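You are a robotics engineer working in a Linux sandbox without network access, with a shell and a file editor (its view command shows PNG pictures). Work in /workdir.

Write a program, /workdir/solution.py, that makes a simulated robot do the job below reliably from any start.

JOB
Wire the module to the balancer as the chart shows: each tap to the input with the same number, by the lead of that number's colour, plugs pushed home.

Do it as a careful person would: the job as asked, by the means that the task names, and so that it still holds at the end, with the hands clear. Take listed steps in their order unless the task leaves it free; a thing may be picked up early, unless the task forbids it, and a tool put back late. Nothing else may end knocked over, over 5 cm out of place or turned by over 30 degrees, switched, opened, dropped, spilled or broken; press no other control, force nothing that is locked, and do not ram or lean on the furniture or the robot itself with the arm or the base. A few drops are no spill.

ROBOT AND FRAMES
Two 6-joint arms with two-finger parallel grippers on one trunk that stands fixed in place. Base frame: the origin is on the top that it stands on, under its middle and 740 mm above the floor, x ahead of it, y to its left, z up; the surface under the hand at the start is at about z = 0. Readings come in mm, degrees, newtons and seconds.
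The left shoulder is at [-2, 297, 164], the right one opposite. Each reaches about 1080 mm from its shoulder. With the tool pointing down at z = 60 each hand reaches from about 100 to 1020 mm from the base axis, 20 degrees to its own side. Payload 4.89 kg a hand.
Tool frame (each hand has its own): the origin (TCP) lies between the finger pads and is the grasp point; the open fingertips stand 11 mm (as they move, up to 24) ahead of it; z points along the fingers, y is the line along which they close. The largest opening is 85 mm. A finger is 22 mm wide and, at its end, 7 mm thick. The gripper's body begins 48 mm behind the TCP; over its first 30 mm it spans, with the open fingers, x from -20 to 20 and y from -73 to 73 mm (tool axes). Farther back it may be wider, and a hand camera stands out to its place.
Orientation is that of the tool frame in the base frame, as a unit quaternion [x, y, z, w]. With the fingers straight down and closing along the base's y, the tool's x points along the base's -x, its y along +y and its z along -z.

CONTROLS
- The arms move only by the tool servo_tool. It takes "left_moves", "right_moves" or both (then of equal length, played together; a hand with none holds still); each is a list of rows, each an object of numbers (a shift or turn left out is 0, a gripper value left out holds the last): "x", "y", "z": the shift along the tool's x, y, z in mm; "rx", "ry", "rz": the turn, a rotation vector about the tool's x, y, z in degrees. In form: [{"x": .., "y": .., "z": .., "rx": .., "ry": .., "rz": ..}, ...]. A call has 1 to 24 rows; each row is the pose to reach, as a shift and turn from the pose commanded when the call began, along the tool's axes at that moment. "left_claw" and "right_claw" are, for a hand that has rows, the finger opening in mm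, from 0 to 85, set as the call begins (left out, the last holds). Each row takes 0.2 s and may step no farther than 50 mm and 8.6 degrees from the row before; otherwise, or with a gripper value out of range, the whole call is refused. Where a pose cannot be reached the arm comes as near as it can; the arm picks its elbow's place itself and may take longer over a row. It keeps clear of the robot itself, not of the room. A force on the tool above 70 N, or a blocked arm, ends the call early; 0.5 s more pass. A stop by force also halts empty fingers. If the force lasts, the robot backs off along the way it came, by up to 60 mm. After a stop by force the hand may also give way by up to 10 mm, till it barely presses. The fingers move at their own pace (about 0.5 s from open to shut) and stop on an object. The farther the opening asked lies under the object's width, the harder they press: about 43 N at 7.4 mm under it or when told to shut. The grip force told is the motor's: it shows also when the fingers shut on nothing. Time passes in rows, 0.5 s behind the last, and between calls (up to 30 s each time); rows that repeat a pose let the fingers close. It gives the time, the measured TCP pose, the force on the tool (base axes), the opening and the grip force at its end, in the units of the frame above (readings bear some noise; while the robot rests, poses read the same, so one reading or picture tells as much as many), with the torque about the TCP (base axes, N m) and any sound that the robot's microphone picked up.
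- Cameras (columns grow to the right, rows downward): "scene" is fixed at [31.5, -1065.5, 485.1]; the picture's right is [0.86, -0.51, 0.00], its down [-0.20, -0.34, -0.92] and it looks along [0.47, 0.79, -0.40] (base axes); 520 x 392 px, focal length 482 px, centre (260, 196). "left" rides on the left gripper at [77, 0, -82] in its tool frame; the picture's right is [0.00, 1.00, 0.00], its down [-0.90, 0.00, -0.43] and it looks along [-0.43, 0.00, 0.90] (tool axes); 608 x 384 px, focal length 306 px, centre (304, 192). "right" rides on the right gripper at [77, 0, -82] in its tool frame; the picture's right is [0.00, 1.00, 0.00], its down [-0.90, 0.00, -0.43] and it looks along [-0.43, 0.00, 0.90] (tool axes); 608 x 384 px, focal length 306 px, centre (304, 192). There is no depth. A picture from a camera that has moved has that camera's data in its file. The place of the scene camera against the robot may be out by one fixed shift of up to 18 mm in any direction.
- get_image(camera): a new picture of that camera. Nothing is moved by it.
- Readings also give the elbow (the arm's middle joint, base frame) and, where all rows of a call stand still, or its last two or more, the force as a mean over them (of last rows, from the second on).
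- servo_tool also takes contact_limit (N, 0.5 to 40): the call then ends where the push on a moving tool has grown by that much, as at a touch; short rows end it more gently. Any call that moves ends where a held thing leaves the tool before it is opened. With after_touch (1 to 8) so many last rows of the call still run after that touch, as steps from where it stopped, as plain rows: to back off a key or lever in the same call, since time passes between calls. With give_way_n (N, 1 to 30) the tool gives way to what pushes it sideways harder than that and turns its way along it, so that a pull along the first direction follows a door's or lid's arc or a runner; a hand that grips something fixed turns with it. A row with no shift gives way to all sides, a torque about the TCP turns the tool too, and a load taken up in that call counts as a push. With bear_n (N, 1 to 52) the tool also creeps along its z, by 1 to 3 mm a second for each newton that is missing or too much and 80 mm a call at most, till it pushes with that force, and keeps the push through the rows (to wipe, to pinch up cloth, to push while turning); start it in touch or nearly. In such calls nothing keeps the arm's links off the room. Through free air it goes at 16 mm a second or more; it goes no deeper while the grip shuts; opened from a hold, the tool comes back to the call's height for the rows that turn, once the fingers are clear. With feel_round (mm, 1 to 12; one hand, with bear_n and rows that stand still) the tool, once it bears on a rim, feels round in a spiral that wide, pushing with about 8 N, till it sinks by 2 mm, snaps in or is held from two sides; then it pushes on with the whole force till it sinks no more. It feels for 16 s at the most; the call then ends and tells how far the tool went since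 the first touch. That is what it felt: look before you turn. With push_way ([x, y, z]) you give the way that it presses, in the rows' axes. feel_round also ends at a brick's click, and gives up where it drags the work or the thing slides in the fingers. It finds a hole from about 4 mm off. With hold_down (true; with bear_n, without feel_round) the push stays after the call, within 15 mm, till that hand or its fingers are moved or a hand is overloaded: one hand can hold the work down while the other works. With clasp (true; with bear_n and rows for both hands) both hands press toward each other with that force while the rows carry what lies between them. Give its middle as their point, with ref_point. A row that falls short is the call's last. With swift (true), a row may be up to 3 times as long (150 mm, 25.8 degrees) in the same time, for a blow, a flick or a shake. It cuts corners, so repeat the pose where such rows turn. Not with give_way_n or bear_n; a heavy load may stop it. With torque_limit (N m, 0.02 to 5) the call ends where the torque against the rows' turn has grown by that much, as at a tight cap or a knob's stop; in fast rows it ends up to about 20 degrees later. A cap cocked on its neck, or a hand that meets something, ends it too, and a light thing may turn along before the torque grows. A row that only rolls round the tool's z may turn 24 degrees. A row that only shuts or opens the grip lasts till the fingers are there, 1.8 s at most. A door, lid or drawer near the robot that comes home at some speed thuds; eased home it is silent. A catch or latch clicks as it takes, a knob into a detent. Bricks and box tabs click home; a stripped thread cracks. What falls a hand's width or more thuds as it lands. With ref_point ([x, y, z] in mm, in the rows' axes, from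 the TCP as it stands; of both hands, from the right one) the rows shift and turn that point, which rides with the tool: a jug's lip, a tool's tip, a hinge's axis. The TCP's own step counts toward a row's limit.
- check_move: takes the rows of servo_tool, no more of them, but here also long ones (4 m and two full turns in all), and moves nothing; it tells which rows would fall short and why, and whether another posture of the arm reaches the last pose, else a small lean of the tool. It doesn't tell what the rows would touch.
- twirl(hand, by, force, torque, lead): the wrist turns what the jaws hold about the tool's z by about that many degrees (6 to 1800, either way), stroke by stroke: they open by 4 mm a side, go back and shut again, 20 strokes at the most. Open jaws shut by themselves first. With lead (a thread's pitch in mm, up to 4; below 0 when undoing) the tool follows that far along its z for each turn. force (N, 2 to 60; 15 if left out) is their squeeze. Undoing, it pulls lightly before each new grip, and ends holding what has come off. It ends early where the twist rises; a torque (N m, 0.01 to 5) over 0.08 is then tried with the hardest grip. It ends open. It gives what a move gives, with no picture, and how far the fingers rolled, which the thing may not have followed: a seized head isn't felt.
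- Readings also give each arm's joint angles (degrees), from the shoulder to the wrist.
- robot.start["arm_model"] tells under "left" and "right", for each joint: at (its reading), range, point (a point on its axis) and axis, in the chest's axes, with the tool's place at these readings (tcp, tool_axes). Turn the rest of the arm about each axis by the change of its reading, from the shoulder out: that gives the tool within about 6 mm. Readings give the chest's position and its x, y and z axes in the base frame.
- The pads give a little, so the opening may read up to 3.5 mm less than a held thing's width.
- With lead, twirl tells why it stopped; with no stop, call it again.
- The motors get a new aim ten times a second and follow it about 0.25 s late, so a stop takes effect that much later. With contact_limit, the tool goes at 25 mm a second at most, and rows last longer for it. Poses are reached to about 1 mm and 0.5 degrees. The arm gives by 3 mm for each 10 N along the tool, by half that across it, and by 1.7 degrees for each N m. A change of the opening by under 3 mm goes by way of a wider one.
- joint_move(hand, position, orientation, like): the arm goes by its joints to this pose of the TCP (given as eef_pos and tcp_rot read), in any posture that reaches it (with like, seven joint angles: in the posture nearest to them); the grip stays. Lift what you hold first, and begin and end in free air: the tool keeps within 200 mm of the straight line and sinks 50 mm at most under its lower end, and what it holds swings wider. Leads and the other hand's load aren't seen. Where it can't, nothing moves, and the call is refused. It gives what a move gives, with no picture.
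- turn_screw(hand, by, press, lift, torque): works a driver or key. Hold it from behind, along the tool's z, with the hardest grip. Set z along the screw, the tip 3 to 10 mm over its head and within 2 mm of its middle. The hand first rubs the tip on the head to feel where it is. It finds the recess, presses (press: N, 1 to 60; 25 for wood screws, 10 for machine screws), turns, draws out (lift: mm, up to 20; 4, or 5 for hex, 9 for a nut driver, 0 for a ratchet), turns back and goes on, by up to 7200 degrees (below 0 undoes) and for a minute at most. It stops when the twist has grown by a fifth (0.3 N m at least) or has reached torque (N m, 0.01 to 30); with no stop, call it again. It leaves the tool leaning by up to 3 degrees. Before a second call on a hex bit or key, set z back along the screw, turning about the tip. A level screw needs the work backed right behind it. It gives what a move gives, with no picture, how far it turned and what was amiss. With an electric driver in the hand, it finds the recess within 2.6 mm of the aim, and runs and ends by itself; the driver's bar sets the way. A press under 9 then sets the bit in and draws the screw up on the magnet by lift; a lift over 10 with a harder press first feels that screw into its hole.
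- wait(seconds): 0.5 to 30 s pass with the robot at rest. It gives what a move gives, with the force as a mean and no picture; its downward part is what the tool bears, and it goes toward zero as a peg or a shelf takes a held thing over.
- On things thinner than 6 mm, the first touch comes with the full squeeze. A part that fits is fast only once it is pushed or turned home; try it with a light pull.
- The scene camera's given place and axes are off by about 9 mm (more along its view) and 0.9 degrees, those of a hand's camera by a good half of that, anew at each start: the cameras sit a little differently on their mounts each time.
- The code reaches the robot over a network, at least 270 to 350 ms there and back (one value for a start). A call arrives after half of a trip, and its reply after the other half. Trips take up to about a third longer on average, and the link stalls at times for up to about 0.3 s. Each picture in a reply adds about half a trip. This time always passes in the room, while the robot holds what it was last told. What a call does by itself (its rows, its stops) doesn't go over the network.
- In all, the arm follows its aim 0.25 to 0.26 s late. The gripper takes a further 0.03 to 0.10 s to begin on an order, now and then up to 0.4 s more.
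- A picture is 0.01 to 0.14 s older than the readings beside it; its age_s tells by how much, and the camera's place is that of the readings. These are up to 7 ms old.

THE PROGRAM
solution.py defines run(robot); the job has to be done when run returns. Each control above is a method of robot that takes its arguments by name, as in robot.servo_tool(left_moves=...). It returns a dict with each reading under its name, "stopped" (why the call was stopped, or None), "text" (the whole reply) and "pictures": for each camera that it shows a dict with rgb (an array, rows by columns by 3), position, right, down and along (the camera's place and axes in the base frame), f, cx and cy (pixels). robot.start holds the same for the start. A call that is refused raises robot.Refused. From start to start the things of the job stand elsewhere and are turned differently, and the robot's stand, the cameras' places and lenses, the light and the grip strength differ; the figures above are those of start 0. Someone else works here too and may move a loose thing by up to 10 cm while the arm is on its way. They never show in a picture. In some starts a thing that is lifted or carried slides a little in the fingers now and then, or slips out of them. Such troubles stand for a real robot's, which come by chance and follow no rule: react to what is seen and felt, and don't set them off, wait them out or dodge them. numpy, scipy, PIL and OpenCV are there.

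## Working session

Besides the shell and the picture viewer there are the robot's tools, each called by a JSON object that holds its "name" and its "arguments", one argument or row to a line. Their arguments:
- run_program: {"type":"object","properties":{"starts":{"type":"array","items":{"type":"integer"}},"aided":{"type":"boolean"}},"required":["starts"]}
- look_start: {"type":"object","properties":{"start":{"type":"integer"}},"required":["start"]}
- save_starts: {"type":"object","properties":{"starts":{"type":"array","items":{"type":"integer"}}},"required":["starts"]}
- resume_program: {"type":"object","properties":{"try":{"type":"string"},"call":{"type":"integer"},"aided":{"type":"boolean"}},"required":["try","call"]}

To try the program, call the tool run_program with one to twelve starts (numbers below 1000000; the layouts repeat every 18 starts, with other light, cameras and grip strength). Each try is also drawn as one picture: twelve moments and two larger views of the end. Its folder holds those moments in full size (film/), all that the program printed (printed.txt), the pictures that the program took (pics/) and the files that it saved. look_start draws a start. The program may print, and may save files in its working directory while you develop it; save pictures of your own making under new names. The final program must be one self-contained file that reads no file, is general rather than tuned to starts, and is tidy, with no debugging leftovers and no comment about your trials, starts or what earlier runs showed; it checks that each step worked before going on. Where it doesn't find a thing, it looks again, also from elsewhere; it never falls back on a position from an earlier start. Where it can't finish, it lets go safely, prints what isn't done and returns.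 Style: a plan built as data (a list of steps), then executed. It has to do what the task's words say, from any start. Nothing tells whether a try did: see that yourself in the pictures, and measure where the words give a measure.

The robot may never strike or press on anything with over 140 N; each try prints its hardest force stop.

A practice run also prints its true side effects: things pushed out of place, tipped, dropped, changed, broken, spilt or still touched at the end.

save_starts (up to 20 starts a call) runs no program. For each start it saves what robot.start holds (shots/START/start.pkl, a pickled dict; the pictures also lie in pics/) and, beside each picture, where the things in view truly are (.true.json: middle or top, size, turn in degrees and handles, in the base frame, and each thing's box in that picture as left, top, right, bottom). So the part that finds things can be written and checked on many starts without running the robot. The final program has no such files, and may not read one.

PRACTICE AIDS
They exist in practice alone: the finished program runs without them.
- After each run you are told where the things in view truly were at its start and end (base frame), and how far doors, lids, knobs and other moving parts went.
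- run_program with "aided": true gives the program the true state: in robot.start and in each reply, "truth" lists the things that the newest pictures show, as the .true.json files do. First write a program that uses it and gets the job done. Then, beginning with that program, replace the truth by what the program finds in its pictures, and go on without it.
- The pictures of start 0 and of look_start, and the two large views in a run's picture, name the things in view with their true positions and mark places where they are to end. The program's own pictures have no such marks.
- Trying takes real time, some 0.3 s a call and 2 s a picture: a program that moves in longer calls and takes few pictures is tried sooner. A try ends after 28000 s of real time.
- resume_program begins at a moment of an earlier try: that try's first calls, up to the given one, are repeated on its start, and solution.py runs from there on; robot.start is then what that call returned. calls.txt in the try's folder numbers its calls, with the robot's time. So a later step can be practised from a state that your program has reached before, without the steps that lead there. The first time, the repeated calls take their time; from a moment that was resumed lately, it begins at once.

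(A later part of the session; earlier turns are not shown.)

```bash
cd /workdir; cat lg.py; python3 lg.py 027_start9 | tail -40 | cut -c1-420; ls runs/027_start9 | head -50; cat vs.py cw.py
```

```text
import sys,re,glob
f=glob.glob(f'/workdir/runs/*{sys.argv[1]}/log.txt')[0]; a,b=(int(sys.argv[2]),int(sys.argv[3])) if len(sys.argv)>3 else (0,1e9)
last=""
for l in open(f):
    m=re.match(r'(\d+)#',l)
    if not m or not a<=int(m[1])<=b or 'TROUBLE in connect' in l and '-c' not in sys.argv and last==l.split(' : ')[-1]: continue
    last=l.split(' : ')[-1]
    l=re.sub(r'\s+',' ',l).replace('[ ','[').replace(' ]',']').replace('Socket(box=','').replace('number=','').replace('stopped in row','row').replace(' (left hand)','').replace(' (right hand)','').replace('TROUBLE in','!!').replace('tip moved','tip').replace('true-est','te').replace('anchor None','').replace("'",'')
    l=re.sub(r'(?<![\d.])(-?\d{2,})\.\d*',r'\1',l)
    print(l[:200])
70#50 squared [521 -426 32] F [-2.2 0.2 3.5] view 19 
74#53 . r [725 80 532] F [0.0, 50, 7.2] w 0.1 the left wrist leant on something, up to 3436 N row 1: the force on the tool passed its limit at 244 N (the readings are from after the stop) 
74#54 probe 4/-0/4w32 7/1/3w32 -50/0/7w0 v20 
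76#56 slack from [-0.1 -1. 0.] to [-0.1 -1. 0.] at [903 -6.5 533] w 0.1 view 21 
84#58 !! work_free : its lead stays pinched in a strip 
84#58 !! free : its lead stays pinched in a strip 
84#58 PRINT wire lead: its lead stays pinched in a strip 
84#58 locate ===== blue [module, balancer] stuck None pinched [509 -426 12] 
89#62 module False [0. 0. 0.] 
89#62 find_module_again 
92#64 label 24 [-9. -0.2 1.] 
92#64 study [509 -426 12] 
109#73 fit blue [25, 26, 27] [508 -429 17] q 0.85 lead 0.07 pin z 0.62 boot z -0.04 root -2.59 
109#73 free 
109#73 seize ends right merit 0.99 open 40 slant 39 wound -7 0 anchor [259 -444 40] 
130#79 shut right ends 2.2 
138#81 !! seize : the fingers shut to 2.2 mm 
138#81 !! free : the fingers shut to 2.2 mm 
138#81 PRINT wire lead: the fingers shut to 2.2 mm 
138#81 locate ===== blue [module, balancer] stuck None pinched [508 -429 17] 
142#85 study [508 -429 17] 
160#94 fit blue [30, 31, 32] [508 -429 17] q 0.9 lead 0.03 pin z 0.6 boot z -0.12 root -4.22 
160#94 free 
160#94 seize ends right merit 5.63 open 40 slant 38 wound -14 0 anchor [259 -444 40] 
182#101 shut right ends 2.8 
189#103 !! seize : the fingers shut to 2.8 mm 
189#103 !! free : the fingers shut to 2.8 mm 
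189#103 PRINT wire lead: the fingers shut to 2.8 mm 
189#103 locate ===== blue [module, balancer] stuck None pinched [508 -429 17] 
194#107 study [508 -429 17] 
210#116 fit blue [35, 36, 37] [508 -429 16] q 0.9 lead 0.02 pin z 0.61 boot z -0.11 root -4.21 
214#119 fit blue [35, 36, 37, 38] [508 -429 16] q 0.92 lead 0.06 pin z 0.63 boot z -0.03 root -2.84 
214#119 free 
214#119 seize ends right merit 1.39 open 40 slant 38 wound 3 -8 anchor [259 -444 40] 
237#126 shut right ends 2.8 
245#128 !! seize : the fingers shut to 2.8 mm 
245#128 !! free : the fingers shut to 2.8 mm 
245#128 PRINT wire lead: the fingers shut to 2.8 mm 
245#128 RESULT blue NOT freed 
256#132 cpu 15 MB 207 
bench.pkl
calls.txt
film
film.png
fits.pkl
log.txt
pics
printed.txt
solution.py
view000.pkl
view001.pkl
view002.pkl
view003.pkl
view004.pkl
view005.pkl
view006.pkl
view007.pkl
view008.pkl
view009.pkl
view010.pkl
view011.pkl
view012.pkl
view013.pkl
view014.pkl
view015.pkl
view016.pkl
view017.pkl
view018.pkl
view019.pkl
view020.pkl
view021.pkl
view022.pkl
view023.pkl
view024.pkl
view025.pkl
view026.pkl
view027.pkl
view028.pkl
view029.pkl
view030.pkl
view031.pkl
view032.pkl
view033.pkl
view034.pkl
view035.pkl
view036.pkl
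view037.pkl
view038.pkl
import sys
from dv import *
r=Run(sys.argv[1]); ns=[int(a) for a in sys.argv[4:]]
V=[r.view(n,False) for n in ns]
sheet([v.rgb for v in V],'v/a.png',int(sys.argv[2]),float(sys.argv[3]),[f'{v.n} {v.hand} t{v.t:.0f} {v.tag}' for v in V])
"""cw.py COLS MM run:x,y,z:n,n,n ...  crops round a point"""
import sys
from dv import *
ims=[];lab=[]
for a in sys.argv[3:]:
    name,p,ns=a.split(':'); name=name if '_' in name else open('cur').read().strip()+'_start'+name
    r=Run(name); p=np.array([float(x) for x in p.split(',')])
    for n in ns.split(','):
        v=r.view(int(n),False); ims.append(crop(v,v.rgb,p,float(sys.argv[2]),260)[0]); lab.append(f"{name} v{n}")
sheet(ims,'v/a.png',int(sys.argv[1]),1,lab)
```

```bash
cd /workdir; diff src_v4/p8_hands.py src/p8_hands.py | head -220; diff src_v4/p9_job.py src/p9_job.py; diff src_v4/p7_grasp.py src/p7_grasp.py
```

```text
8c8
< STROKES, STROKE_LENGTH, HARDEST_PULL = ((14, 4), (22, 4), (14, 7), (26, 7), (20, 10)), 68.0, 115.0
---
> STROKES, STROKE_LENGTH, HARDEST_PULL = ((8, 4), (8, 4), (12, 7), (12, 7), (12, 10)), 72.0, 115.0
86c86
<         return low < self.rig.claw(hand, 0) < high
---
>         return low < self.rig.claw(hand, SHUT_TO.get(kind, 0)) < high
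119c119
<         if not self.approach(hand, grasp.T, {"pin": 3.5, "sides": 3.0}.get(grasp.kind, 6)):
---
>         if not self.approach(hand, grasp.T, 3.5 if grasp.kind in ("pin", "ends") else 6):
210,218d209
<     def mounting(self, hand, tool, T, strip):
<         """Poses that swing a plug, held at T, round the root of its lead and onto the strip; and the degrees left over."""
<         root, boot = carry(T, LEAD_ROOT), T[:3, 0]
<         goal = carry(strip.T, np.clip(carry(inverse(strip.T), root), [-16, -80, 7.5], [16, 80, 99]))
<         angle, axis = max(np.degrees(np.arccos(-boot[2])) - 15, 0), np.cross(boot, -UP)
<         path = swing(tool, root, [pose(goal, turn(axis, part * angle)) for part in (0.35, 1)])
<         path = [tool] + self.feasible(hand, path, OPENINGS["ends"])
<         return path, angle - angle_between(tool, path[-1])
< 
220,230c211,227
<         """Poses that swing a hand which holds a plug at T till its fingers close along the strip, or None."""
<         root, closing, along = carry(T, LEAD_ROOT), tool[:3, 1], strip.T[:3, 1]
<         goal, level = np.maximum(root + UP, [-np.inf, -np.inf, 20]), turn(np.cross(UP, closing), np.degrees(np.arcsin(closing[2])))
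<         off = wrapped(2 * (bearing(along) - bearing(closing))) / 2
<         for spare, half_turn in itertools.product((0, 25), (0, 180)):
<             by = off - np.sign(off) * half_turn
<             path = swing(tool, root, [pose(goal, level), pose(goal, turn(UP, by - np.clip(by, -spare, spare)) @ level)])
<             ends = [shifted(path[-1], way * 30 * along + UP * 8) for way in (-1, 1)]
<             if abs(by) < 130 and len(self.feasible(hand, path + ends, 14)) == len(path) + 2:
<                 return path
<         return None
---
>         """Poses that lay a plug, held at T by its ends, level along the strip and against it; and the way its back points."""
>         root, pin, along = carry(T, LEAD_ROOT), T[:3, 2], strip.T[:3, 1]
>         way = -along * np.sign(pin @ along)
>         axes = turn(np.cross(pin, -way), np.degrees(np.arccos(min(-pin @ way, 1))))
>         squared = pose(root, axes) @ pose(-root) @ T
>         rise = UP * max(13 - squared[2, 3], 0)
>         inward = unit(np.minimum(squared[:3, 0], [1, 1, 0]))
>         body = Box(shifted(squared, rise), 2 * BODY).corners()
>         body = np.vstack([body[:, None] + t * (body - body[:, None]) for t in (0.25, 0.5)]).reshape(-1, 3)
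>         by = next((by for by in range(-6, 8) if strip.gap(body + by * inward).min() < 2), 0)
>         paths = (swing(tool, root, [pose(root + rise + by * inward + ahead * way, axes)]) for ahead in (0, 7, 14))
>         return next((path for path in paths if len(self.feasible(hand, path, 32)) == len(path)), []), way
> 
>     def stroke(self, hand, tool, way, slope, step):
>         """The poses of a pull along this way, as far as the hand can make it."""
>         goal = shifted(tool, STROKE_LENGTH * turn(np.cross(way, UP), slope) @ way)
>         return self.feasible(hand, straight(tool, goal, step), 32)
251,259c248
<     def set_on(self, strip):
<         """Leave the held plug, whose lead is pinched in this strip, on top of it.  Gives its place."""
<         hand = self.hold.hand
<         self.rig.play({hand: self.mounting(hand, self.rig.aim[hand], self.plug(), strip)[0]}, contact_limit=20)
<         place = self.plug()[:3, 3]
<         self.let_go(25)
<         return place
< 
<     def work_free(self, strip, ways):
---
>     def work_free(self, strip):
262c251,252
<         rig.play({hand: self.squaring(hand, rig.aim[hand], self.plug(), strip) or [rig.aim[hand]]}, contact_limit=25)
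---
>         path, way = self.squaring(hand, rig.aim[hand], self.plug(), strip)
>         rig.play({hand: path or [rig.aim[hand]]}, contact_limit=35)
264c254
<         for way, (slope, step) in itertools.product(ways, STROKES):
---
>         for slope, step in STROKES:
266,270c256
<             self.slacken(lowest)
<             if abs(way @ rig.aim[hand][:3, 1]) < 0.7 or rig.peak_force > HARDEST_PULL:
<                 break
<             goal = shifted(rig.aim[hand], STROKE_LENGTH * turn(np.cross(way, UP), slope) @ way)
<             rig.play({hand: self.feasible(hand, straight(rig.aim[hand], goal, step), 14) or [rig.aim[hand]]})
---
>             rig.play({hand: self.stroke(hand, rig.aim[hand], way, slope, step) or [rig.aim[hand]]})
273c259,261
<         self.slacken(lowest)
---
>             self.slacken(lowest)
>             if rig.peak_force > HARDEST_PULL:
>                 break
229,235d228
<     def ways_along(self, lead, strip, point):
<         """The directions along the strip in which no plug stands near this point."""
<         standing = [spot for other in self.leads if self.open_sockets(other)
<                     for spot in self.bench.standing_spots(self.views, other.colour) if distance(spot, point) > 20]
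<         outward = strip.T[:3, 1] * np.sign(carry(inverse(strip.T), point)[1]) * (-1) ** lead.tugs
<         return [way for way in (outward, -outward) if all(distance(spot, point + 55 * way) > 62 for spot in standing)]
< 
237c230
<         """A grasp that is firm enough to pull the plug along the strip, or else one to set it on the strip, or None."""
---
>         """A grasp by the ends with which the plug can be pulled along the strip, or None."""
239,241d231
<         for grasp in rank_grasps(self.rig, T, side_options(T), points, own)[:60]:
<             if handler.squaring(grasp.hand, grasp.T, T, strip):
<                 rated.append((grasp.merit + 12, grasp))
243,244c233,237
<             rated.append((grasp.merit - 0.25 * handler.mounting(grasp.hand, grasp.T, T, strip)[1], grasp))
<         return max(rated, key=lambda option: option[0] - 5 * lead.repeats(T[:3, 3], option[1]), default=(0, None))[1]
---
>             path, way = handler.squaring(grasp.hand, grasp.T, T, strip)
>             if path:
>                 reach = len(handler.stroke(grasp.hand, path[-1], way, 8, 9))
>                 rated.append((grasp.merit + 4 * reach - 5 * lead.repeats(T[:3, 3], grasp), grasp))
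>         return max(rated, key=lambda option: option[0], default=(0, None))[1]
257,261d249
<                 if grasp.kind == "ends":
<                     lead.failures.append((point, grasp.T))
<                     lead.hints = [handler.set_on(strip)]
<                     return
<                 ways = self.ways_along(lead, strip, point)
263c251
<                 handler.work_free(strip, ways)
---
>                 handler.work_free(strip)
6,8c6,7
< WIDTHS = {"top": (11.3, 14.0), "pin": (2.6, 5.2), "body": (10.5, 19.0), "lead": (0.7, 7.5),
<           "ends": (29.0, 36.0), "sides": (11.3, 13.8)}
< OPENINGS = {"ends": 40, "sides": 22}
---
> WIDTHS = {"top": (11.3, 14.0), "pin": (2.6, 5.2), "body": (10.5, 19.0), "lead": (0.7, 7.5), "ends": (27.0, 38.0)}
> OPENINGS, SHUT_TO = {"ends": 40}, {"ends": 22}
136,137c135
<             off_root = abs(carry(inverse(tool) @ T, LEAD_ROOT)[0]) * (kind == "sides")
<             options.append((kind, tool, OPENINGS[kind], 0.4 * off_root - 25 * cover + 60 * (1 - abs(closing @ T[:3, axis]))))
---
>             options.append((kind, tool, OPENINGS[kind], 60 * (1 - abs(closing @ T[:3, axis])) - 25 * cover - 0.5 * depth))
143c141
<     places = [(aside, -2.3) for aside in (0, -4, 4, -7, 7)] + list(itertools.product((-14, 14), (3, 7)))
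---
>     places = [(aside, -2.3) for aside in (0, -4, 4, -7, 7)] + list(itertools.product((-14, 14), (3, 6, 9)))
146,150d143
< 
< 
< def side_options(T):
<     """Ways to take a plug's body deep between the fingers by its narrow sides."""
<     return face_options(T, "sides", T[:3, 1], T[:3, 3], list(itertools.product((0, -4, 4), range(4, 17, 2))), 0.52)
```

```bash
cd /workdir; python3 lg.py 027_start9 | head -30 | cut -c1-300; python3 vs.py 027_start9 2 1 19 20 21 25
```

```text
39#29 locate ===== blue [module, balancer] stuck None pinched None 
44#33 study [509 -425 13] 
52#39 fit blue [16, 17, 18] [509 -426 12] q 0.91 lead 0.04 pin z -0.1 boot z 0.35 root -6.46 
52#39 free 
52#39 seize ends right merit 5.64 open 40 slant 13 wound 71 -52 anchor [259 -444 40] 
67#47 . r [518 -427 48] F [-2.3, 1.0, -3.1] w 31 row 11: LIMIT 
69#48 comes up False w 31 
69#48 work_free [30 -45 2.2] 31 at [13 17] 
70#50 squared [521 -426 32] F [-2.2 0.2 3.5] view 19 
74#53 . r [725 80 532] F [0.0, 50, 7.2] w 0.1 the left wrist leant on something, up to 3436 N row 1: the force on the tool passed its limit at 244 N (the readings are from after the stop) 
74#54 probe 4/-0/4w32 7/1/3w32 -50/0/7w0 v20 
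76#56 slack from [-0.1 -1. 0.] to [-0.1 -1. 0.] at [903 -6.5 533] w 0.1 view 21 
84#58 !! work_free : its lead stays pinched in a strip 
84#58 !! free : its lead stays pinched in a strip 
84#58 PRINT wire lead: its lead stays pinched in a strip 
84#58 locate ===== blue [module, balancer] stuck None pinched [509 -426 12] 
89#62 module False [0. 0. 0.] 
89#62 find_module_again 
92#64 label 24 [-9. -0.2 1.] 
92#64 study [509 -426 12] 
109#73 fit blue [25, 26, 27] [508 -429 17] q 0.85 lead 0.07 pin z 0.62 boot z -0.04 root -2.59 
109#73 free 
109#73 seize ends right merit 0.99 open 40 slant 39 wound -7 0 anchor [259 -444 40] 
130#79 shut right ends 2.2 
138#81 !! seize : the fingers shut to 2.2 mm 
138#81 !! free : the fingers shut to 2.2 mm 
138#81 PRINT wire lead: the fingers shut to 2.2 mm 
138#81 locate ===== blue [module, balancer] stuck None pinched [508 -429 17] 
142#85 study [508 -429 17] 
160#94 fit blue [30, 31, 32] [508 -429 17] q 0.9 lead 0.03 pin z 0.6 boot z -0.12 root -4.22 
```

View /workdir/v/a.png

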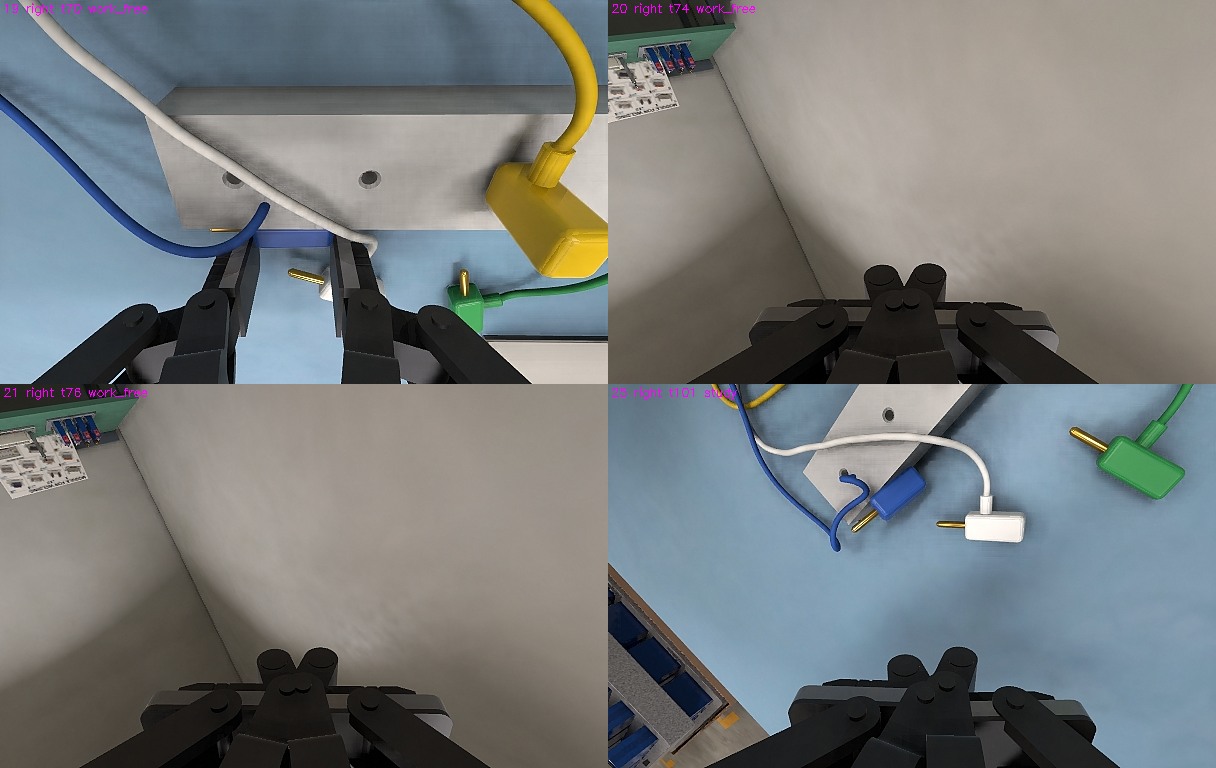

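```bash
cd /workdir; ls runs | grep -E "^024|^026"; grep -n "def mount\|def set_on\|def end_options" -A28 runs/024_start9/solution.py | head -120
```

```text
024_start1
024_start12
024_start2
024_start3
024_start5
024_start8
024_start9
026_start1
026_start12
026_start2
026_start3
026_start5
026_start8
026_start9
1445:def end_options(T):
1446-    """Ways to take a plug between its back and the tip of its pin."""
1447-    options = []
1448-    for (way, extra), yaw in itertools.product(((T[:3, 2], 0), (T[:3, 2] * [1, 1, 0], 3)), (0, -7, 7)):
1449-        closing = turn(UP, yaw) @ unit(way)
1450-        for lean, side, aside, depth in itertools.product(range(-36, 37, 12), (-1, 1), (0, -3, 3, -5, 5, -7, 7, -8.5, 8.5), (9, 6)):
1451-            z = turn(closing, lean) @ frame(closing, -UP)[:, 0]
1452-            x = side * np.cross(closing, z)
1453-            middle = carry(T, UP * PIN_LENGTH / 2) + (aside + 25 * x @ T[:3, 2]) * x
1454-            tool = reaching(middle, z, x, depth + TIP - fingertip(50))
1455-            tool, by = off_the_mat(tool, END_OPENING)
1456-            if depth - by > 3:
1457-                options.append(("ends", tool, END_OPENING, extra + 0.3 * abs(yaw) + 0.12 * aside ** 2 - 0.4 * (depth - by)))
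1458-    return options if abs(T[2, 2]) < 0.8 else []
1459-
1460-
1461-def side_options(T):
1462-    """Ways to take a plug as deep as can be between the fingers, by two long sides of its body."""
1463-    normal, options = T[:3, np.abs(T[2, :2]).argmin()], []
1464-    for closing in (normal, unit(normal * [1, 1, 0])):
1465-        for lean, side, aside, depth in itertools.product(range(-30, 31, 15), (-1, 1), (0, -4, 4), range(2, 17, 2)):
1466-            z = turn(closing, lean) @ frame(closing, -UP)[:, 0]
1467-            x = side * np.cross(closing, z)
1468-            tool = reaching(carry(T, [0, 0, 5]) + aside * x, z, x, depth)
1469-            options.append(("body", tool, 25, 0.4 * abs(aside) - 1.5 * min(depth, 8) - 0.3 * depth))
1470-    return options if abs(normal[2]) < 0.6 else []
1471-
1472-
1473-@functools.cache
--
1720:    def set_on(self, strip):
1721-        """Swing the held plug, which lies against this strip, round its edge and leave it on top.  Gives its place."""
1722-        hand, start = self.hold.hand, carry(inverse(strip.T), self.plug()[:3, 3])
1723-        inward = np.clip(start, [-8, -72, -99], [8, 72, 99]) - start
1724-        stops = [shifted(self.rig.aim[hand], strip.T[:3, :3] @ inward * part + UP * (strip.half[2] + above - start[2]))
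1725-                 for part, above in ((0, 7), (0.35, 14), (0.7, 16), (1, 15), (1, 9.5))]
1726-        path = [T for A, B in itertools.pairwise([self.rig.aim[hand]] + stops) for T in straight(A, B, 3)]
1727-        self.rig.play({hand: path}, contact_limit=35)
1728-        place = self.plug()[:3, 3]
1729-        self.let_go(END_OPENING)
1730-        return place
1731-
1732-    def squaring(self, hand, tool, T, strip):
1733-        """Poses that swing a hand which holds the plug at T till its fingers close along the strip, or None."""
1734-        along, pivot = strip.T[:3, 1], pose(carry(T, LEAD_ROOT))
1735-        off = wrapped(2 * (bearing(along) - bearing(tool[:3, 1]))) / 2
1736-        for by in (off, off - np.sign(off) * 30 * (abs(off) > 30), off - np.sign(off) * 180) + (0,) * int(abs(off) < 35):
1737-            path = [pivot @ pose(UP * 1.5, turn(UP, part * by)) @ inverse(pivot) @ tool
1738-                    for part in np.linspace(0, 1, int(abs(by) / 7) + 2)]
1739-            ends = [shifted(path[-1], way * 40 * along + UP * 10) for way in (-1, 1)]
1740-            if self.rig.gap(hand, path + ends, 14, -1).min() > 0:
1741-                return path
1742-        return None
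1743-
1744-    def slacken(self, lowest):
1745-        """Give way to the lead's pull, but not to below this height."""
1746-        for _ in range(4):
1747-            force, height = self.rig.force[self.hold.hand], self.rig.aim[self.hold.hand][2, 3]
1748-            step = np.maximum(force / 2.2, [-np.inf, -np.inf, lowest - height])
```

```bash
cd /workdir; for d in $(ls runs | grep -E "^024_start"); do echo "=== $d"; python3 lg.py $d | grep -v "PRINT\|locate\|study\|!! free\| free $" | cut -c1-170 | head -22; done
```

```text
=== 024_start1
57#39 fit green [16, 17, 18] [395 -323 15] q 0.91 lead 0.07 pin z -0.42 boot z 0.24 root -4.02 
57#39 seize ends right merit -13 open 58 slant 12 wound 42 -163  
69#44 shut right ends 45 
70#45 shut right body 35 
74#47 !! seize : the fingers shut to 35 mm 
93#58 fit green [21, 22, 23] [302 -186 5.4] q 0.87 lead 0.12 pin z 0.03 boot z -0.01 root 77 
93#58 connect 
93#58 seize pin left merit -2.56 open 17 slant 12 wound -56 28  
114#66 lift 
116#67 hand_over 
128#68 receive [245 -169 185] 
132#71 held green pin [24, 25] q 0.79 tip [-0.3 -0.1 -1.6] deg 5.27 
144#78 insert module, 5) 
164#85 held green top [26, 27] q 0.85 tip [0.3 -0.9 0.5] deg 1.32 
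172#88 . r [420 -143 149] F [0.1, -0.9, 0.3] w 12 row 5: LIMIT 
173#89 gauge True 0.62 
179#92 . r [411 -142 131] F [-0.9, -0.8, 0.3] w 12 heard: snap row 8: LIMIT 
179#92 pushed -0.0 snap 1 F 0.3 boot -147 winding -51 view 
198#105 fit green [30, 31, 32] [393 -326 15] q 0.87 lead 0.06 pin z -0.43 boot z 0.21 root -2.77 
198#105 seize ends left merit -16 open 58 slant 24 wound -82 1 anchor [411 -142 116] 
219#113 shut left ends 45 
221#114 shut left body 36 
=== 024_start12
57#40 fit green [16, 17, 18] [446 -0.8 15] q 0.88 lead 0.02 pin z -0.07 boot z 0.25 root -3.7 
60#42 fit green [16, 17, 18, 19] [446 -0.6 15] q 0.91 lead 0.06 pin z -0.07 boot z 0.3 root -3.3 
60#42 seize ends right merit -9.71 open 58 slant 36 wound -21 -148  
74#46 set_on 
79#47 . r [478 -0.2 46] F [-1.1, 0.7, 0.7] w 44 row 18: the held thing left the tool 
96#60 fit green [22, 23, 24] [448 2.2 23] q 0.83 lead 0.05 pin z 0.07 boot z -0.03 root -0.71 
96#60 seize ends left merit -5.96 open 58 slant 12 wound -22 -179  
110#65 set_on 
114#66 . l [477 -3. 49] F [-0.7, 0.4, -0.5] w 45 row 16: the held thing left the tool 
134#79 fit green [27, 28, 29] [469 20 5.4] q 0.86 lead 0.08 pin z 0.01 boot z 0.02 root 35 
134#79 seize ends left merit -2.16 open 58 slant 12 wound 47 -119  
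146#82 . l [461 12 45] F [0.1, -0.3, 2.4] w 58 row 1: LIMIT 
149#84 !! seize : the fingers met something on the way in 
171#96 fit green [32, 33, 34] [212 56 5.4] q 0.84 lead 0.07 pin z 0.02 boot z -0.02 root 53 
171#96 connect 
171#96 seize pin left merit 2.98 open 17 slant 0.0 wound -42 -51  
191#105 lift 
193#106 hand_over 
206#107 receive [292 80 184] 
210#110 held green pin [35, 36] q 0.81 tip [0.2 0.8 0.7] deg 4.1 
222#116 insert balancer, 5) 
237#123 held green top [37, 38] q 0.31 tip [1.1 0.2 0.2] deg 1.62 
=== 024_start2
60#40 fit yellow [16, 17, 18] [228 -470 10] q 0.89 lead 0.04 pin z 0.1 boot z 0.24 root -6.44 
60#40 seize ends left merit -9.36 open 58 slant 13 wound 0 -7  
76#46 . l [228 -477 30] F [-0.9, 0.1, -0.2] w 58 row 5: LIMIT 
78#47 set_on 
80#48 . l [229 -477 45] F [-0.2, 1.0, 0.6] w 45 row 7: the held thing left the tool 
102#61 fit yellow [21, 22, 23] [228 -470 12] q 0.71 lead 0.05 pin z -0.12 boot z 0.13 root -6.59 
102#61 connect 
102#61 seize lead right merit -6.59 open 19 slant 0.0 wound 3 0  
117#66 lift 
119#67 . r [293 -468 63] F [-1.0, 0.0, -0.2] w 2.3 row 5: LIMIT 
119#67 !! lift : the plug does not come up 
119#67 put_down [371 -419 3.] 
121#68 . r [292 -468 65] F [-2.8, 0.0, -2.5] w 2.3 row 1: LIMIT 
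121#68 !! put_down : the right hand was stopped on its way 
121#68 !! connect : the plug does not come up 
121#68 give_up 
141#82 fit yellow [26, 27, 28] [229 -470 14] q 0.75 lead 0.02 pin z -0.22 boot z 0.13 root -7.39 
145#84 fit yellow [26, 27, 28, 29] [228 -470 13] q 0.78 lead 0.03 pin z -0.2 boot z 0.1 root -7.31 
145#84 connect 
145#84 seize lead right merit -8.31 open 13 slant 0.0 wound 0 2  
159#91 lift 
161#92 . r [274 -465 71] F [-2.2, 0.6, -3.3] w 2.8 row 4: LIMIT 
=== 024_start3
55#39 fit white [16, 17, 18] [449 -327 9.6] q 0.88 lead 0.03 pin z 0.11 boot z 0.38 root -6.01 
55#39 seize ends right merit -8.24 open 58 slant 24 wound -153 17  
66#44 set_on 
88#58 fit white [21, 22, 23] [452 -327 27] q 0.84 lead 0.03 pin z 0.21 boot z -0.68 root -6.24 
88#58 seize ends right merit 4.08 open 58 slant 17 wound -147 -64  
102#64 set_on 
105#65 . r [458 -321 50] F [-2.5, -2.1, -2.3] w 50 row 12: LIMIT 
122#78 fit white [26, 27, 28] [452 -327 27] q 0.83 lead 0.02 pin z 0.19 boot z -0.72 root -6.04 
126#80 fit white [26, 27, 28, 29] [451 -327 28] q 0.86 lead 0.03 pin z 0.18 boot z -0.52 root -3.3 
126#80 seize body right merit 10 open 25 slant 0.0 wound -153 -46  
140#87 . r [452 -321 51] F [-1.7, 0.3, 2.6] w 25 row 5: LIMIT 
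141#88 ways [array([-0., -1., -0.]), array([0., 1., 0.])] local [-27 -47 16] 
141#88 work_free [array([-0., -1., -0.]), array([0., 1., 0.])] 16 
144#89 . r [451 -323 60] F [1.7, -2.9, -10] w 15 row 7: LIMIT 
145#90 comes up False 
148#91 . r [462 -332 57] F [1.3, -1.7, 1.2] w 0.0 row 10: the held thing left the tool 
148#92 slack from [1.3 -1.7 1.2] to [1.3 -1.7 1.2] at [462 -332 58] w 0.0 view 30 
151#93 !! work_free : the plug slipped in the right hand 
151#93 give_up 
170#106 fit white [33, 34, 35] [451 -328 28] q 0.83 lead 0.04 pin z 0.36 boot z -0.48 root -0.4 
170#106 seize body right merit 13 open 25 slant 0.0 wound -149 -50  
184#112 . r [452 -322 54] F [-0.9, 0.1, 1.8] w 24 row 5: LIMIT 
=== 024_start5
59#42 fit white [17, 18, 19] [177 -262 10] q 0.66 lead 0.03 pin z 0.12 boot z 0.27 root -3.19 
59#42 seize ends left merit -11 open 58 slant 0.0 wound -18 -10 anchor [430 -250 40] 
71#47 set_on 
74#48 . l [177 -272 42] F [-1.9, -0.4, -3.7] w 50 row 15: LIMIT 
76#49 . l [177 -272 44] F [0.4, -0.8, 0.2] w 58 heard: thud 
109#66 fit white [22, 23, 24] [177 -261 12] q 0.67 lead 0.03 pin z 0.34 boot z 0.19 root -2.38 
109#66 seize ends left merit -16 open 58 slant 24 wound -20 -9 anchor [430 -250 40] 
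124#72 set_on 
126#73 . l [173 -268 50] F [0.0, 0.8, -0.2] w 48 row 10: the held thing left the tool 
163#90 fit white [27, 28, 29] [177 -261 11] q 0.71 lead 0.03 pin z 0.3 boot z 0.15 root -2.3 
163#90 seize ends left merit -15 open 58 slant 24 wound -21 -5 anchor [430 -250 40] 
177#96 set_on 
180#97 . l [179 -270 54] F [0.2, 0.5, -0.7] w 48 row 12: the held thing left the tool 
217#114 fit white [32, 33, 34] [177 -261 11] q 0.71 lead 0.02 pin z 0.3 boot z 0.19 root -2.45 
222#116 fit white [32, 33, 34, 35] [177 -262 11] q 0.64 lead 0.02 pin z 0.3 boot z 0.22 root -2.2 
227#118 fit white [32, 33, 34, 35, 36] [177 -262 11] q 0.67 lead 0.03 pin z 0.29 boot z 0.23 root -2.15 
227#118 seize ends left merit -11 open 58 slant 0.0 wound -20 -11 anchor [430 -250 40] 
249#125 set_on 
255#127 . l [194 -269 45] F [-0.2, -0.6, -0.8] w 57 heard: thud 
289#144 fit white [39, 40, 41] [177 -261 13] q 0.68 lead 0.02 pin z 0.33 boot z 0.04 root -2.23 
293#146 fit white [39, 40, 41, 42] [177 -261 12] q 0.68 lead 0.03 pin z 0.37 boot z 0.21 root -2.46 
293#146 seize ends right merit -12 open 58 slant 24 wound -21 -11 anchor [430 -250 40] 
=== 024_start8
57#39 fit black [16, 17, 18] [516 317 15] q 0.7 lead 0.01 pin z 0.05 boot z -0.24 root -1.49 
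60#41 fit black [16, 17, 18, 19] [516 317 16] q 0.73 lead 0.02 pin z 0.05 boot z -0.19 root -1.38 
65#43 fit black [16, 17, 18, 19, 20] [516 317 16] q 0.77 lead 0.04 pin z 0.07 boot z -0.08 root -1.86 
65#43 connect 
65#43 seize lead left merit -8.12 open 13 slant 0.0 wound -4 -11 anchor [259 300 40] 
77#48 lift 
78#49 . l [486 315 52] F [0.8, 1.8, -1.3] w 2.5 row 3: LIMIT 
78#49 !! lift : the plug does not come up 
78#49 put_down [346 299 3.] 
80#50 . l [486 315 51] F [1.6, 0.3, -1.5] w 2.5 row 1: LIMIT 
80#50 !! put_down : the left hand was stopped on its way 
80#50 !! connect : the plug does not come up 
80#50 give_up 
98#63 fit black [23, 24, 25] [259 300 39] q 0.77 lead 0.15 pin z -1.0 boot z 0.03 root 7.93 
98#63 connect 
98#63 seize top left merit 4.35 open 23 slant 2.08 wound 34 -39  
108#68 lift 
110#69 insert module, 0) 
136#75 held black top [26, 27] q 0.85 tip [1.1 1.4 -1.6] deg 1.89 
140#76 . r [129 48 183] F [0.5, 0.2, 0.0] w 85 right hand out of reach, approached as far as the arm can: row 4 (row 4: the arm would meet the robots body; short by 20 mm
147#79 . l [434 115 155] F [0.4, -0.2, 0.8] w 13 row 5: LIMIT 
148#80 gauge True 1.02 
=== 024_start9
52#39 fit blue [16, 17, 18] [510 -426 12] q 0.88 lead 0.02 pin z -0.11 boot z 0.12 root -6.97 
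56#41 fit blue [16, 17, 18, 19] [509 -426 12] q 0.93 lead 0.02 pin z -0.1 boot z 0.24 root -7.15 
59#43 fit blue [16, 17, 18, 19, 20] [510 -426 12] q 0.95 lead 0.03 pin z -0.1 boot z 0.24 root -6.93 
59#43 seize ends right merit -3.67 open 58 slant 5.61 wound 5 5 anchor [259 -443 40] 
72#49 set_on 
76#50 . r [513 -437 46] F [0.9, 1.3, -3.7] w 49 row 14: LIMIT 
93#63 fit blue [23, 24, 25] [511 -424 25] q 0.9 lead 0.08 pin z -0.22 boot z -0.29 root -5.02 
93#63 seize ends right merit 5.04 open 58 slant 17 wound 3 -20 anchor [259 -443 40] 
106#68 set_on 
127#82 fit blue [28, 29, 30] [497 -419 35] q 0.87 lead 0.03 pin z 0.09 boot z -0.78 root -1.27 
127#82 seize ends right merit 6.89 open 58 slant 5.09 wound 48 -67 anchor [259 -443 40] 
141#89 set_on 
161#103 fit blue [33, 34, 35] [496 -419 34] q 0.89 lead 0.04 pin z 0.11 boot z -0.87 root -3.12 
161#103 seize body right merit 17 open 25 slant 0.0 wound 57 -85 anchor [259 -443 40] 
179#111 shut right body 19 
182#113 !! seize : the fingers shut to 19 mm 
199#124 fit blue [38, 39, 40] [259 -443 40] q 0.78 lead 0.2 pin z -1.0 boot z 0.03 root 8.78 
199#124 connect 
199#124 seize top left merit 2.88 open 23 slant 1.92 wound -31 32  
215#131 lift 
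217#132 insert module, 6) 
239#137 held blue top [41, 42] q 0.88 tip [2. 1.2 15] deg 6.13 
```

```bash
cd /workdir; for d in $(ls runs | grep -E "^026_start"); do echo "=== $d"; python3 lg.py $d | grep -v "PRINT\|locate\|study\|!! free\| free $\|comes up\|thud" | cut -c1-150 | head -14; done; cat t33.py
```

```text
=== 026_start1
57#39 fit green [16, 17, 18] [395 -323 15] q 0.91 lead 0.08 pin z -0.42 boot z 0.23 root -3.9 
57#39 seize ends right merit -6.45 open 40 slant 12 wound 42 -162  
71#45 . r [386 -322 32] F [-0.8, -0.2, -3.3] w 33 row 4: LIMIT 
72#46 set_on left over 16 
76#49 mounted [-24 5.1 22] F [-8.6 -1.8 -3.1] w 33 view 20 
95#62 fit green [23, 24, 25] [393 -326 17] q 0.87 lead 0.06 pin z -0.49 boot z 0.15 root -2.45 
95#62 seize ends left merit -7.42 open 40 slant 49 wound -121 -1  
119#72 . l [377 -320 34] F [0.4, 0.8, -2.7] w 32 row 4: LIMIT 
120#73 set_on left over 0.0 
124#76 mounted [-18 2.2 23] F [-0.9 2.7 -1.9] w 32 view 27 
151#90 fit green [30, 31, 32] [393 -327 18] q 0.89 lead 0.04 pin z -0.51 boot z 0.15 root -2.2 
151#90 seize ends left merit -7.72 open 40 slant 50 wound -86 -31  
164#93 . l [347 -311 60] F [0.1, 0.8, 0.4] w 40 row 1: LIMIT 
167#95 !! seize : the fingers met something on the way in 
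=== 026_start12
62#40 fit green [16, 17, 18] [446 -0.8 15] q 0.86 lead 0.01 pin z -0.07 boot z 0.22 root -3.71 
66#42 fit green [16, 17, 18, 19] [446 -0.8 15] q 0.9 lead 0.05 pin z -0.07 boot z 0.29 root -3.6 
66#42 seize ends right merit -5.83 open 40 slant 24 wound -19 -151  
78#47 . r [455 -2.7 39] F [0.5, -0.3, -3.2] w 32 row 4: LIMIT 
79#48 set_on left over 52 
82#50 . r [463 -4.9 45] F [-0.1, 1.1, 1.1] w 32 row 6: LIMIT 
82#51 mounted [-32 81 17] F [-0.1 1.1 1.1] w 32 view 21 
103#64 fit green [24, 25, 26] [446 1.5 23] q 0.81 lead 0.04 pin z -0.12 boot z 0.04 root -1.11 
103#64 seize ends right merit -1.84 open 40 slant 13 wound -24 -168  
118#69 . r [453 1.5 52] F [0.0, -1.5, 1.0] w 40 row 5: LIMIT 
119#70 shut right ends 2.1 
122#72 !! seize : the fingers shut to 2.1 mm 
139#83 fit green [29, 30, 31] [447 -11 27] q 0.82 lead 0.03 pin z 0.12 boot z -0.21 root 0.95 
139#83 seize ends right merit -1.92 open 40 slant 6.86 wound -10 -159  
=== 026_start2
67#40 fit yellow [16, 17, 18] [227 -470 9.3] q 0.88 lead 0.03 pin z 0.11 boot z 0.01 root -6.16 
67#40 seize ends right merit 9.59 open 40 slant 36 wound 0 6  
84#48 . r [224 -468 58] F [0.1, 0.2, 0.2] w 0.0 row 16: LIMIT 
84#48 give_up 
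101#61 fit yellow [21, 22, 23] [227 -474 18] q 0.82 lead 0.01 pin z 0.14 boot z 0.03 root -3.57 
104#63 fit yellow [21, 22, 23, 24] [227 -474 18] q 0.79 lead 0.01 pin z 0.16 boot z -0.07 root -5.63 
108#64 . r [219 -556 90] F [-0.1, -0.4, -0.6] w 85 right hand out of reach, approached as far as the arm can: row 1 (row 1: the arm would meet the rob
109#65 . r [220 -556 92] F [0.5, 0.1, 0.1] w 85 right hand out of reach, approached as far as the arm can: row 1 (row 1: the arm would meet the robots
110#66 . r [220 -556 92] F [0.1, -0.4, 0.3] w 85 right hand out of reach, approached as far as the arm can: row 1 (row 1: the arm would meet the robot
111#67 . r [220 -556 92] F [0.0, -0.5, -0.7] w 85 right hand out of reach, approached as far as the arm can: row 1 (row 1: the arm would meet the robo
112#68 . r [220 -556 92] F [-0.7, 0.2, 0.1] w 85 right hand out of reach, approached as far as the arm can: row 1 (row 1: the arm would meet the robot
113#69 . r [220 -556 92] F [-1.2, 0.1, -0.5] w 85 right hand out of reach, approached as far as the arm can: row 1 (row 1: the arm would meet the robo
116#71 fit yellow [21, 22, 23, 24, 25] [227 -474 18] q 0.81 lead 0.02 pin z 0.16 boot z -0.08 root -5.68 
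116#71 seize ends left merit 9.78 open 40 slant 9.2 wound 0 20  
=== 026_start3
62#39 fit white [16, 17, 18] [449 -327 9.6] q 0.89 lead 0.03 pin z 0.1 boot z 0.36 root -6.13 
62#39 seize ends right merit -3.36 open 40 slant 24 wound -153 15  
75#45 . r [435 -329 31] F [-0.3, 0.0, -3.7] w 31 row 4: LIMIT 
76#46 set_on left over 7.8 
80#49 mounted [-21 -47 24] F [3.9 -0.2 -0.5] w 31 view 20 
98#62 fit white [23, 24, 25] [451 -328 30] q 0.77 lead 0.02 pin z 0.12 boot z 0.7 root 18 
101#64 fit white [23, 24, 25, 26] [451 -328 30] q 0.82 lead 0.02 pin z 0.12 boot z 0.68 root 18 
104#66 fit white [23, 24, 25, 26, 27] [451 -328 30] q 0.81 lead 0.02 pin z 0.12 boot z 0.67 root 18 
104#66 seize sides left merit 11 open 22 slant 41 wound -143 -65  
128#74 . l [444 -330 44] F [-0.2, -1.6, -5.1] w 13 row 5: LIMIT 
129#75 ways [array([-0., -1., -0.]), array([0., 1., 0.])] local [-28 -48 18] 
129#75 work_free [array([-0., -1., -0.]), array([0., 1., 0.])] 13 
135#78 slack from [7.7 -1.3 -0.9] to [2.8 -1.1 -0.7] at [452 -322 50] w 13 view 28 
141#79 . l [450 -376 62] F [0.4, -0.2, -0.8] w 0.0 row 17: the held thing left the tool 
=== 026_start5
68#42 fit white [17, 18, 19] [177 -263 10] q 0.66 lead 0.03 pin z 0.11 boot z 0.31 root -3.04 
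68#42 seize ends left merit -4.49 open 40 slant 6.6 wound -18 -13 anchor [430 -251 40] 
80#47 . l [171 -259 38] F [0.8, 0.7, -4.2] w 32 row 5: LIMIT 
81#48 set_on left over 30 
84#51 mounted [-27 -33 18] F [2.5 0.7 -4.5] w 32 view 21 
120#68 fit white [24, 25, 26] [177 -261 12] q 0.68 lead 0.03 pin z 0.34 boot z 0.11 root -2.77 
120#68 seize ends right merit -18 open 40 slant 22 wound -22 -2 anchor [430 -251 40] 
139#76 . r [168 -250 37] F [1.2, 1.8, -6.1] w 32 row 5: LIMIT 
140#77 set_on left over 7.57 
144#80 mounted [-22 -32 22] F [3.6 -4.3 -10] w 32 view 28 
178#96 fit white [31, 32, 33] [177 -261 12] q 0.78 lead 0.04 pin z 0.38 boot z 0.1 root -2.72 
178#96 seize ends right merit -6.87 open 40 slant 25 wound -22 -2 anchor [430 -251 40] 
195#102 . r [168 -250 36] F [0.7, 0.8, -4.2] w 32 row 5: LIMIT 
196#103 set_on left over 7.51 
=== 026_start8
56#39 fit black [16, 17, 18] [516 317 16] q 0.71 lead 0.02 pin z 0.05 boot z -0.05 root -2.02 
60#41 fit black [16, 17, 18, 19] [516 317 16] q 0.74 lead 0.03 pin z 0.05 boot z -0.07 root -1.82 
60#41 seize ends left merit 9.0 open 40 slant 36 wound -6 -9 anchor [259 300 40] 
74#47 . l [529 317 46] F [-0.1, 0.6, -2.0] w 32 row 6: LIMIT 
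76#48 set_on left over 0.0 
80#51 mounted [23 39 23] F [-0.6 5.4 2.1] w 32 view 21 
99#64 fit black [24, 25, 26] [515 319 22] q 0.82 lead 0.04 pin z -0.06 boot z -0.28 root -1.43 
99#64 seize ends right merit 10 open 40 slant 3.41 wound -3 -22 anchor [259 300 40] 
117#72 . r [520 319 49] F [0.5, 1.1, -3.9] w 32 row 5: LIMIT 
118#73 set_on left over 7.7 
122#76 mounted [24 40 23] F [0.6 2.8 -0.5] w 32 view 28 
125#78 . r [476 320 63] F [0.5, -0.4, 0.5] w 40 right hand out of reach, approached as far as the arm can: row 1 (row 1: the arm would meet the other 
141#89 fit black [31, 32, 33] [515 319 22] q 0.79 lead 0.03 pin z -0.06 boot z -0.29 root -1.54 
141#89 seize ends right merit 10 open 40 slant 3.52 wound -3 -22 anchor [259 300 40] 
=== 026_start9
54#39 fit blue [16, 17, 18] [509 -426 12] q 0.92 lead 0.05 pin z -0.1 boot z 0.36 root -6.45 
54#39 seize ends right merit -1.11 open 40 slant 48 wound 73 -55 anchor [259 -443 40] 
68#46 . r [528 -427 31] F [3.5, -0.8, -0.9] w 31 row 4: LIMIT 
69#47 set_on left over 15 
73#50 mounted [20 -45 20] F [-6.2 0.5 9.1] w 31 view 20 
92#63 fit blue [23, 24, 25] [500 -423 33] q 0.88 lead 0.06 pin z -0.03 boot z -0.82 root -4.54 
92#63 seize sides right merit 16 open 22 slant 34 wound 29 -64 anchor [259 -443 40] 
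108#71 . r [512 -421 46] F [3.6, -0.7, -0.3] w 13 row 2: LIMIT 
109#72 ways [array([0., -1., -0.])] local [20 -42 21] 
109#72 work_free [array([0., -1., -0.])] 13 
116#75 slack from [-8.7 3. 0.8] to [-1.4 3.1 -1.6] at [493 -430 54] w 13 view 26 
120#76 . r [495 -459 63] F [0.1, -3.5, 3.5] w 16 row 13: the force on the tool passed its limit at 70 N (the readings are from after the stop) 
120#76 !! work_free : the plug slipped in the right hand 
120#76 give_up 
from dv import *
import time,sys
S=pickle.load(open('snags.pkl','rb'))
if len(S)<15:
  for name,k in (('024_start2',[21,26,46]),('024_start5',[22,52,84]),('024_start9',[23,28,33]),('024_start3',[21,54,74]),('024_start8',[30,35]),('024_start1',[45])):
    r=Run(name)
    for n in k:
        f=[f for f in r.fits if f['what']=='fit' and f['views'][0]==n][-1]; V=[r.view(m) for m in f['views']]
        S.append((name,f['colour'],f['T'],*clutter(V,f['T'],f['colour'],60),dict(r.b.rows),f['views']))
  pickle.dump(S,open('snags.pkl','wb'))
for name,colour,T,points,own,rows,ns in S:
    r=Run(name); r.b.rows=rows; r.b.furnish(); rig=r.rig; t=time.time()
    job=Job.__new__(Job); job.rig,job.bench=rig,r.b; H=job.handler=Handler(rig,r.b)
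    strip=job.strip_beside(T[:3,3]); T=min((T @ roll for roll in LOOK_ALIKE_TURNS[:4]), key=lambda T: max(strip.gap(carry(T, LEAD_ROOT)), 5)); g=job.freeing_grasp(Lead(0,colour),T,strip,points,own); L=inverse(strip.T)@T
    print(name[1:],colour,ns[0],np.round(L[:3,3]),'boot %.1f pin %.1f'%(T[2,0],T[2,2]),end=' ')
    if g:
        c=carry(inverse(g.T)@T,[0,0,0]); path,left=H.mounting(g.hand,g.T,T,strip) if g.kind=='ends' else (H.squaring(g.hand,g.T,T,strip),0)
        body=np.mgrid[-1:1.1:0.25,-1:1.1:0.25,-1:1.1:1].reshape(3,-1).T*BODY; body=np.vstack([body,PIN_POINTS])
        P=[S_@inverse(g.T)@T for S_ in path]; E=inverse(strip.T)@P[-1]
        print(g.kind,g.hand[0],round(g.merit),'z',np.round(g.T[:3,2],1),'at %.0f %.0f'%(c[0],c[2]),'y %.1f fingergap %.1f'%(c[1], hand_gap(carry(inverse(g.T)@T,body),g.opening).min()),'left %.0f'%left,'body gap %.1f'%min(min(strip.gap(carry(p,body)).min(),carry(p,body)[:,2].min()) for p in P),'end',np.round(E[:3,3]),'%.1f'%E[2,0],'%.1f'%path[-1][1,1],'%.1fs'%(time.time()-t))
    else: print('none')
```

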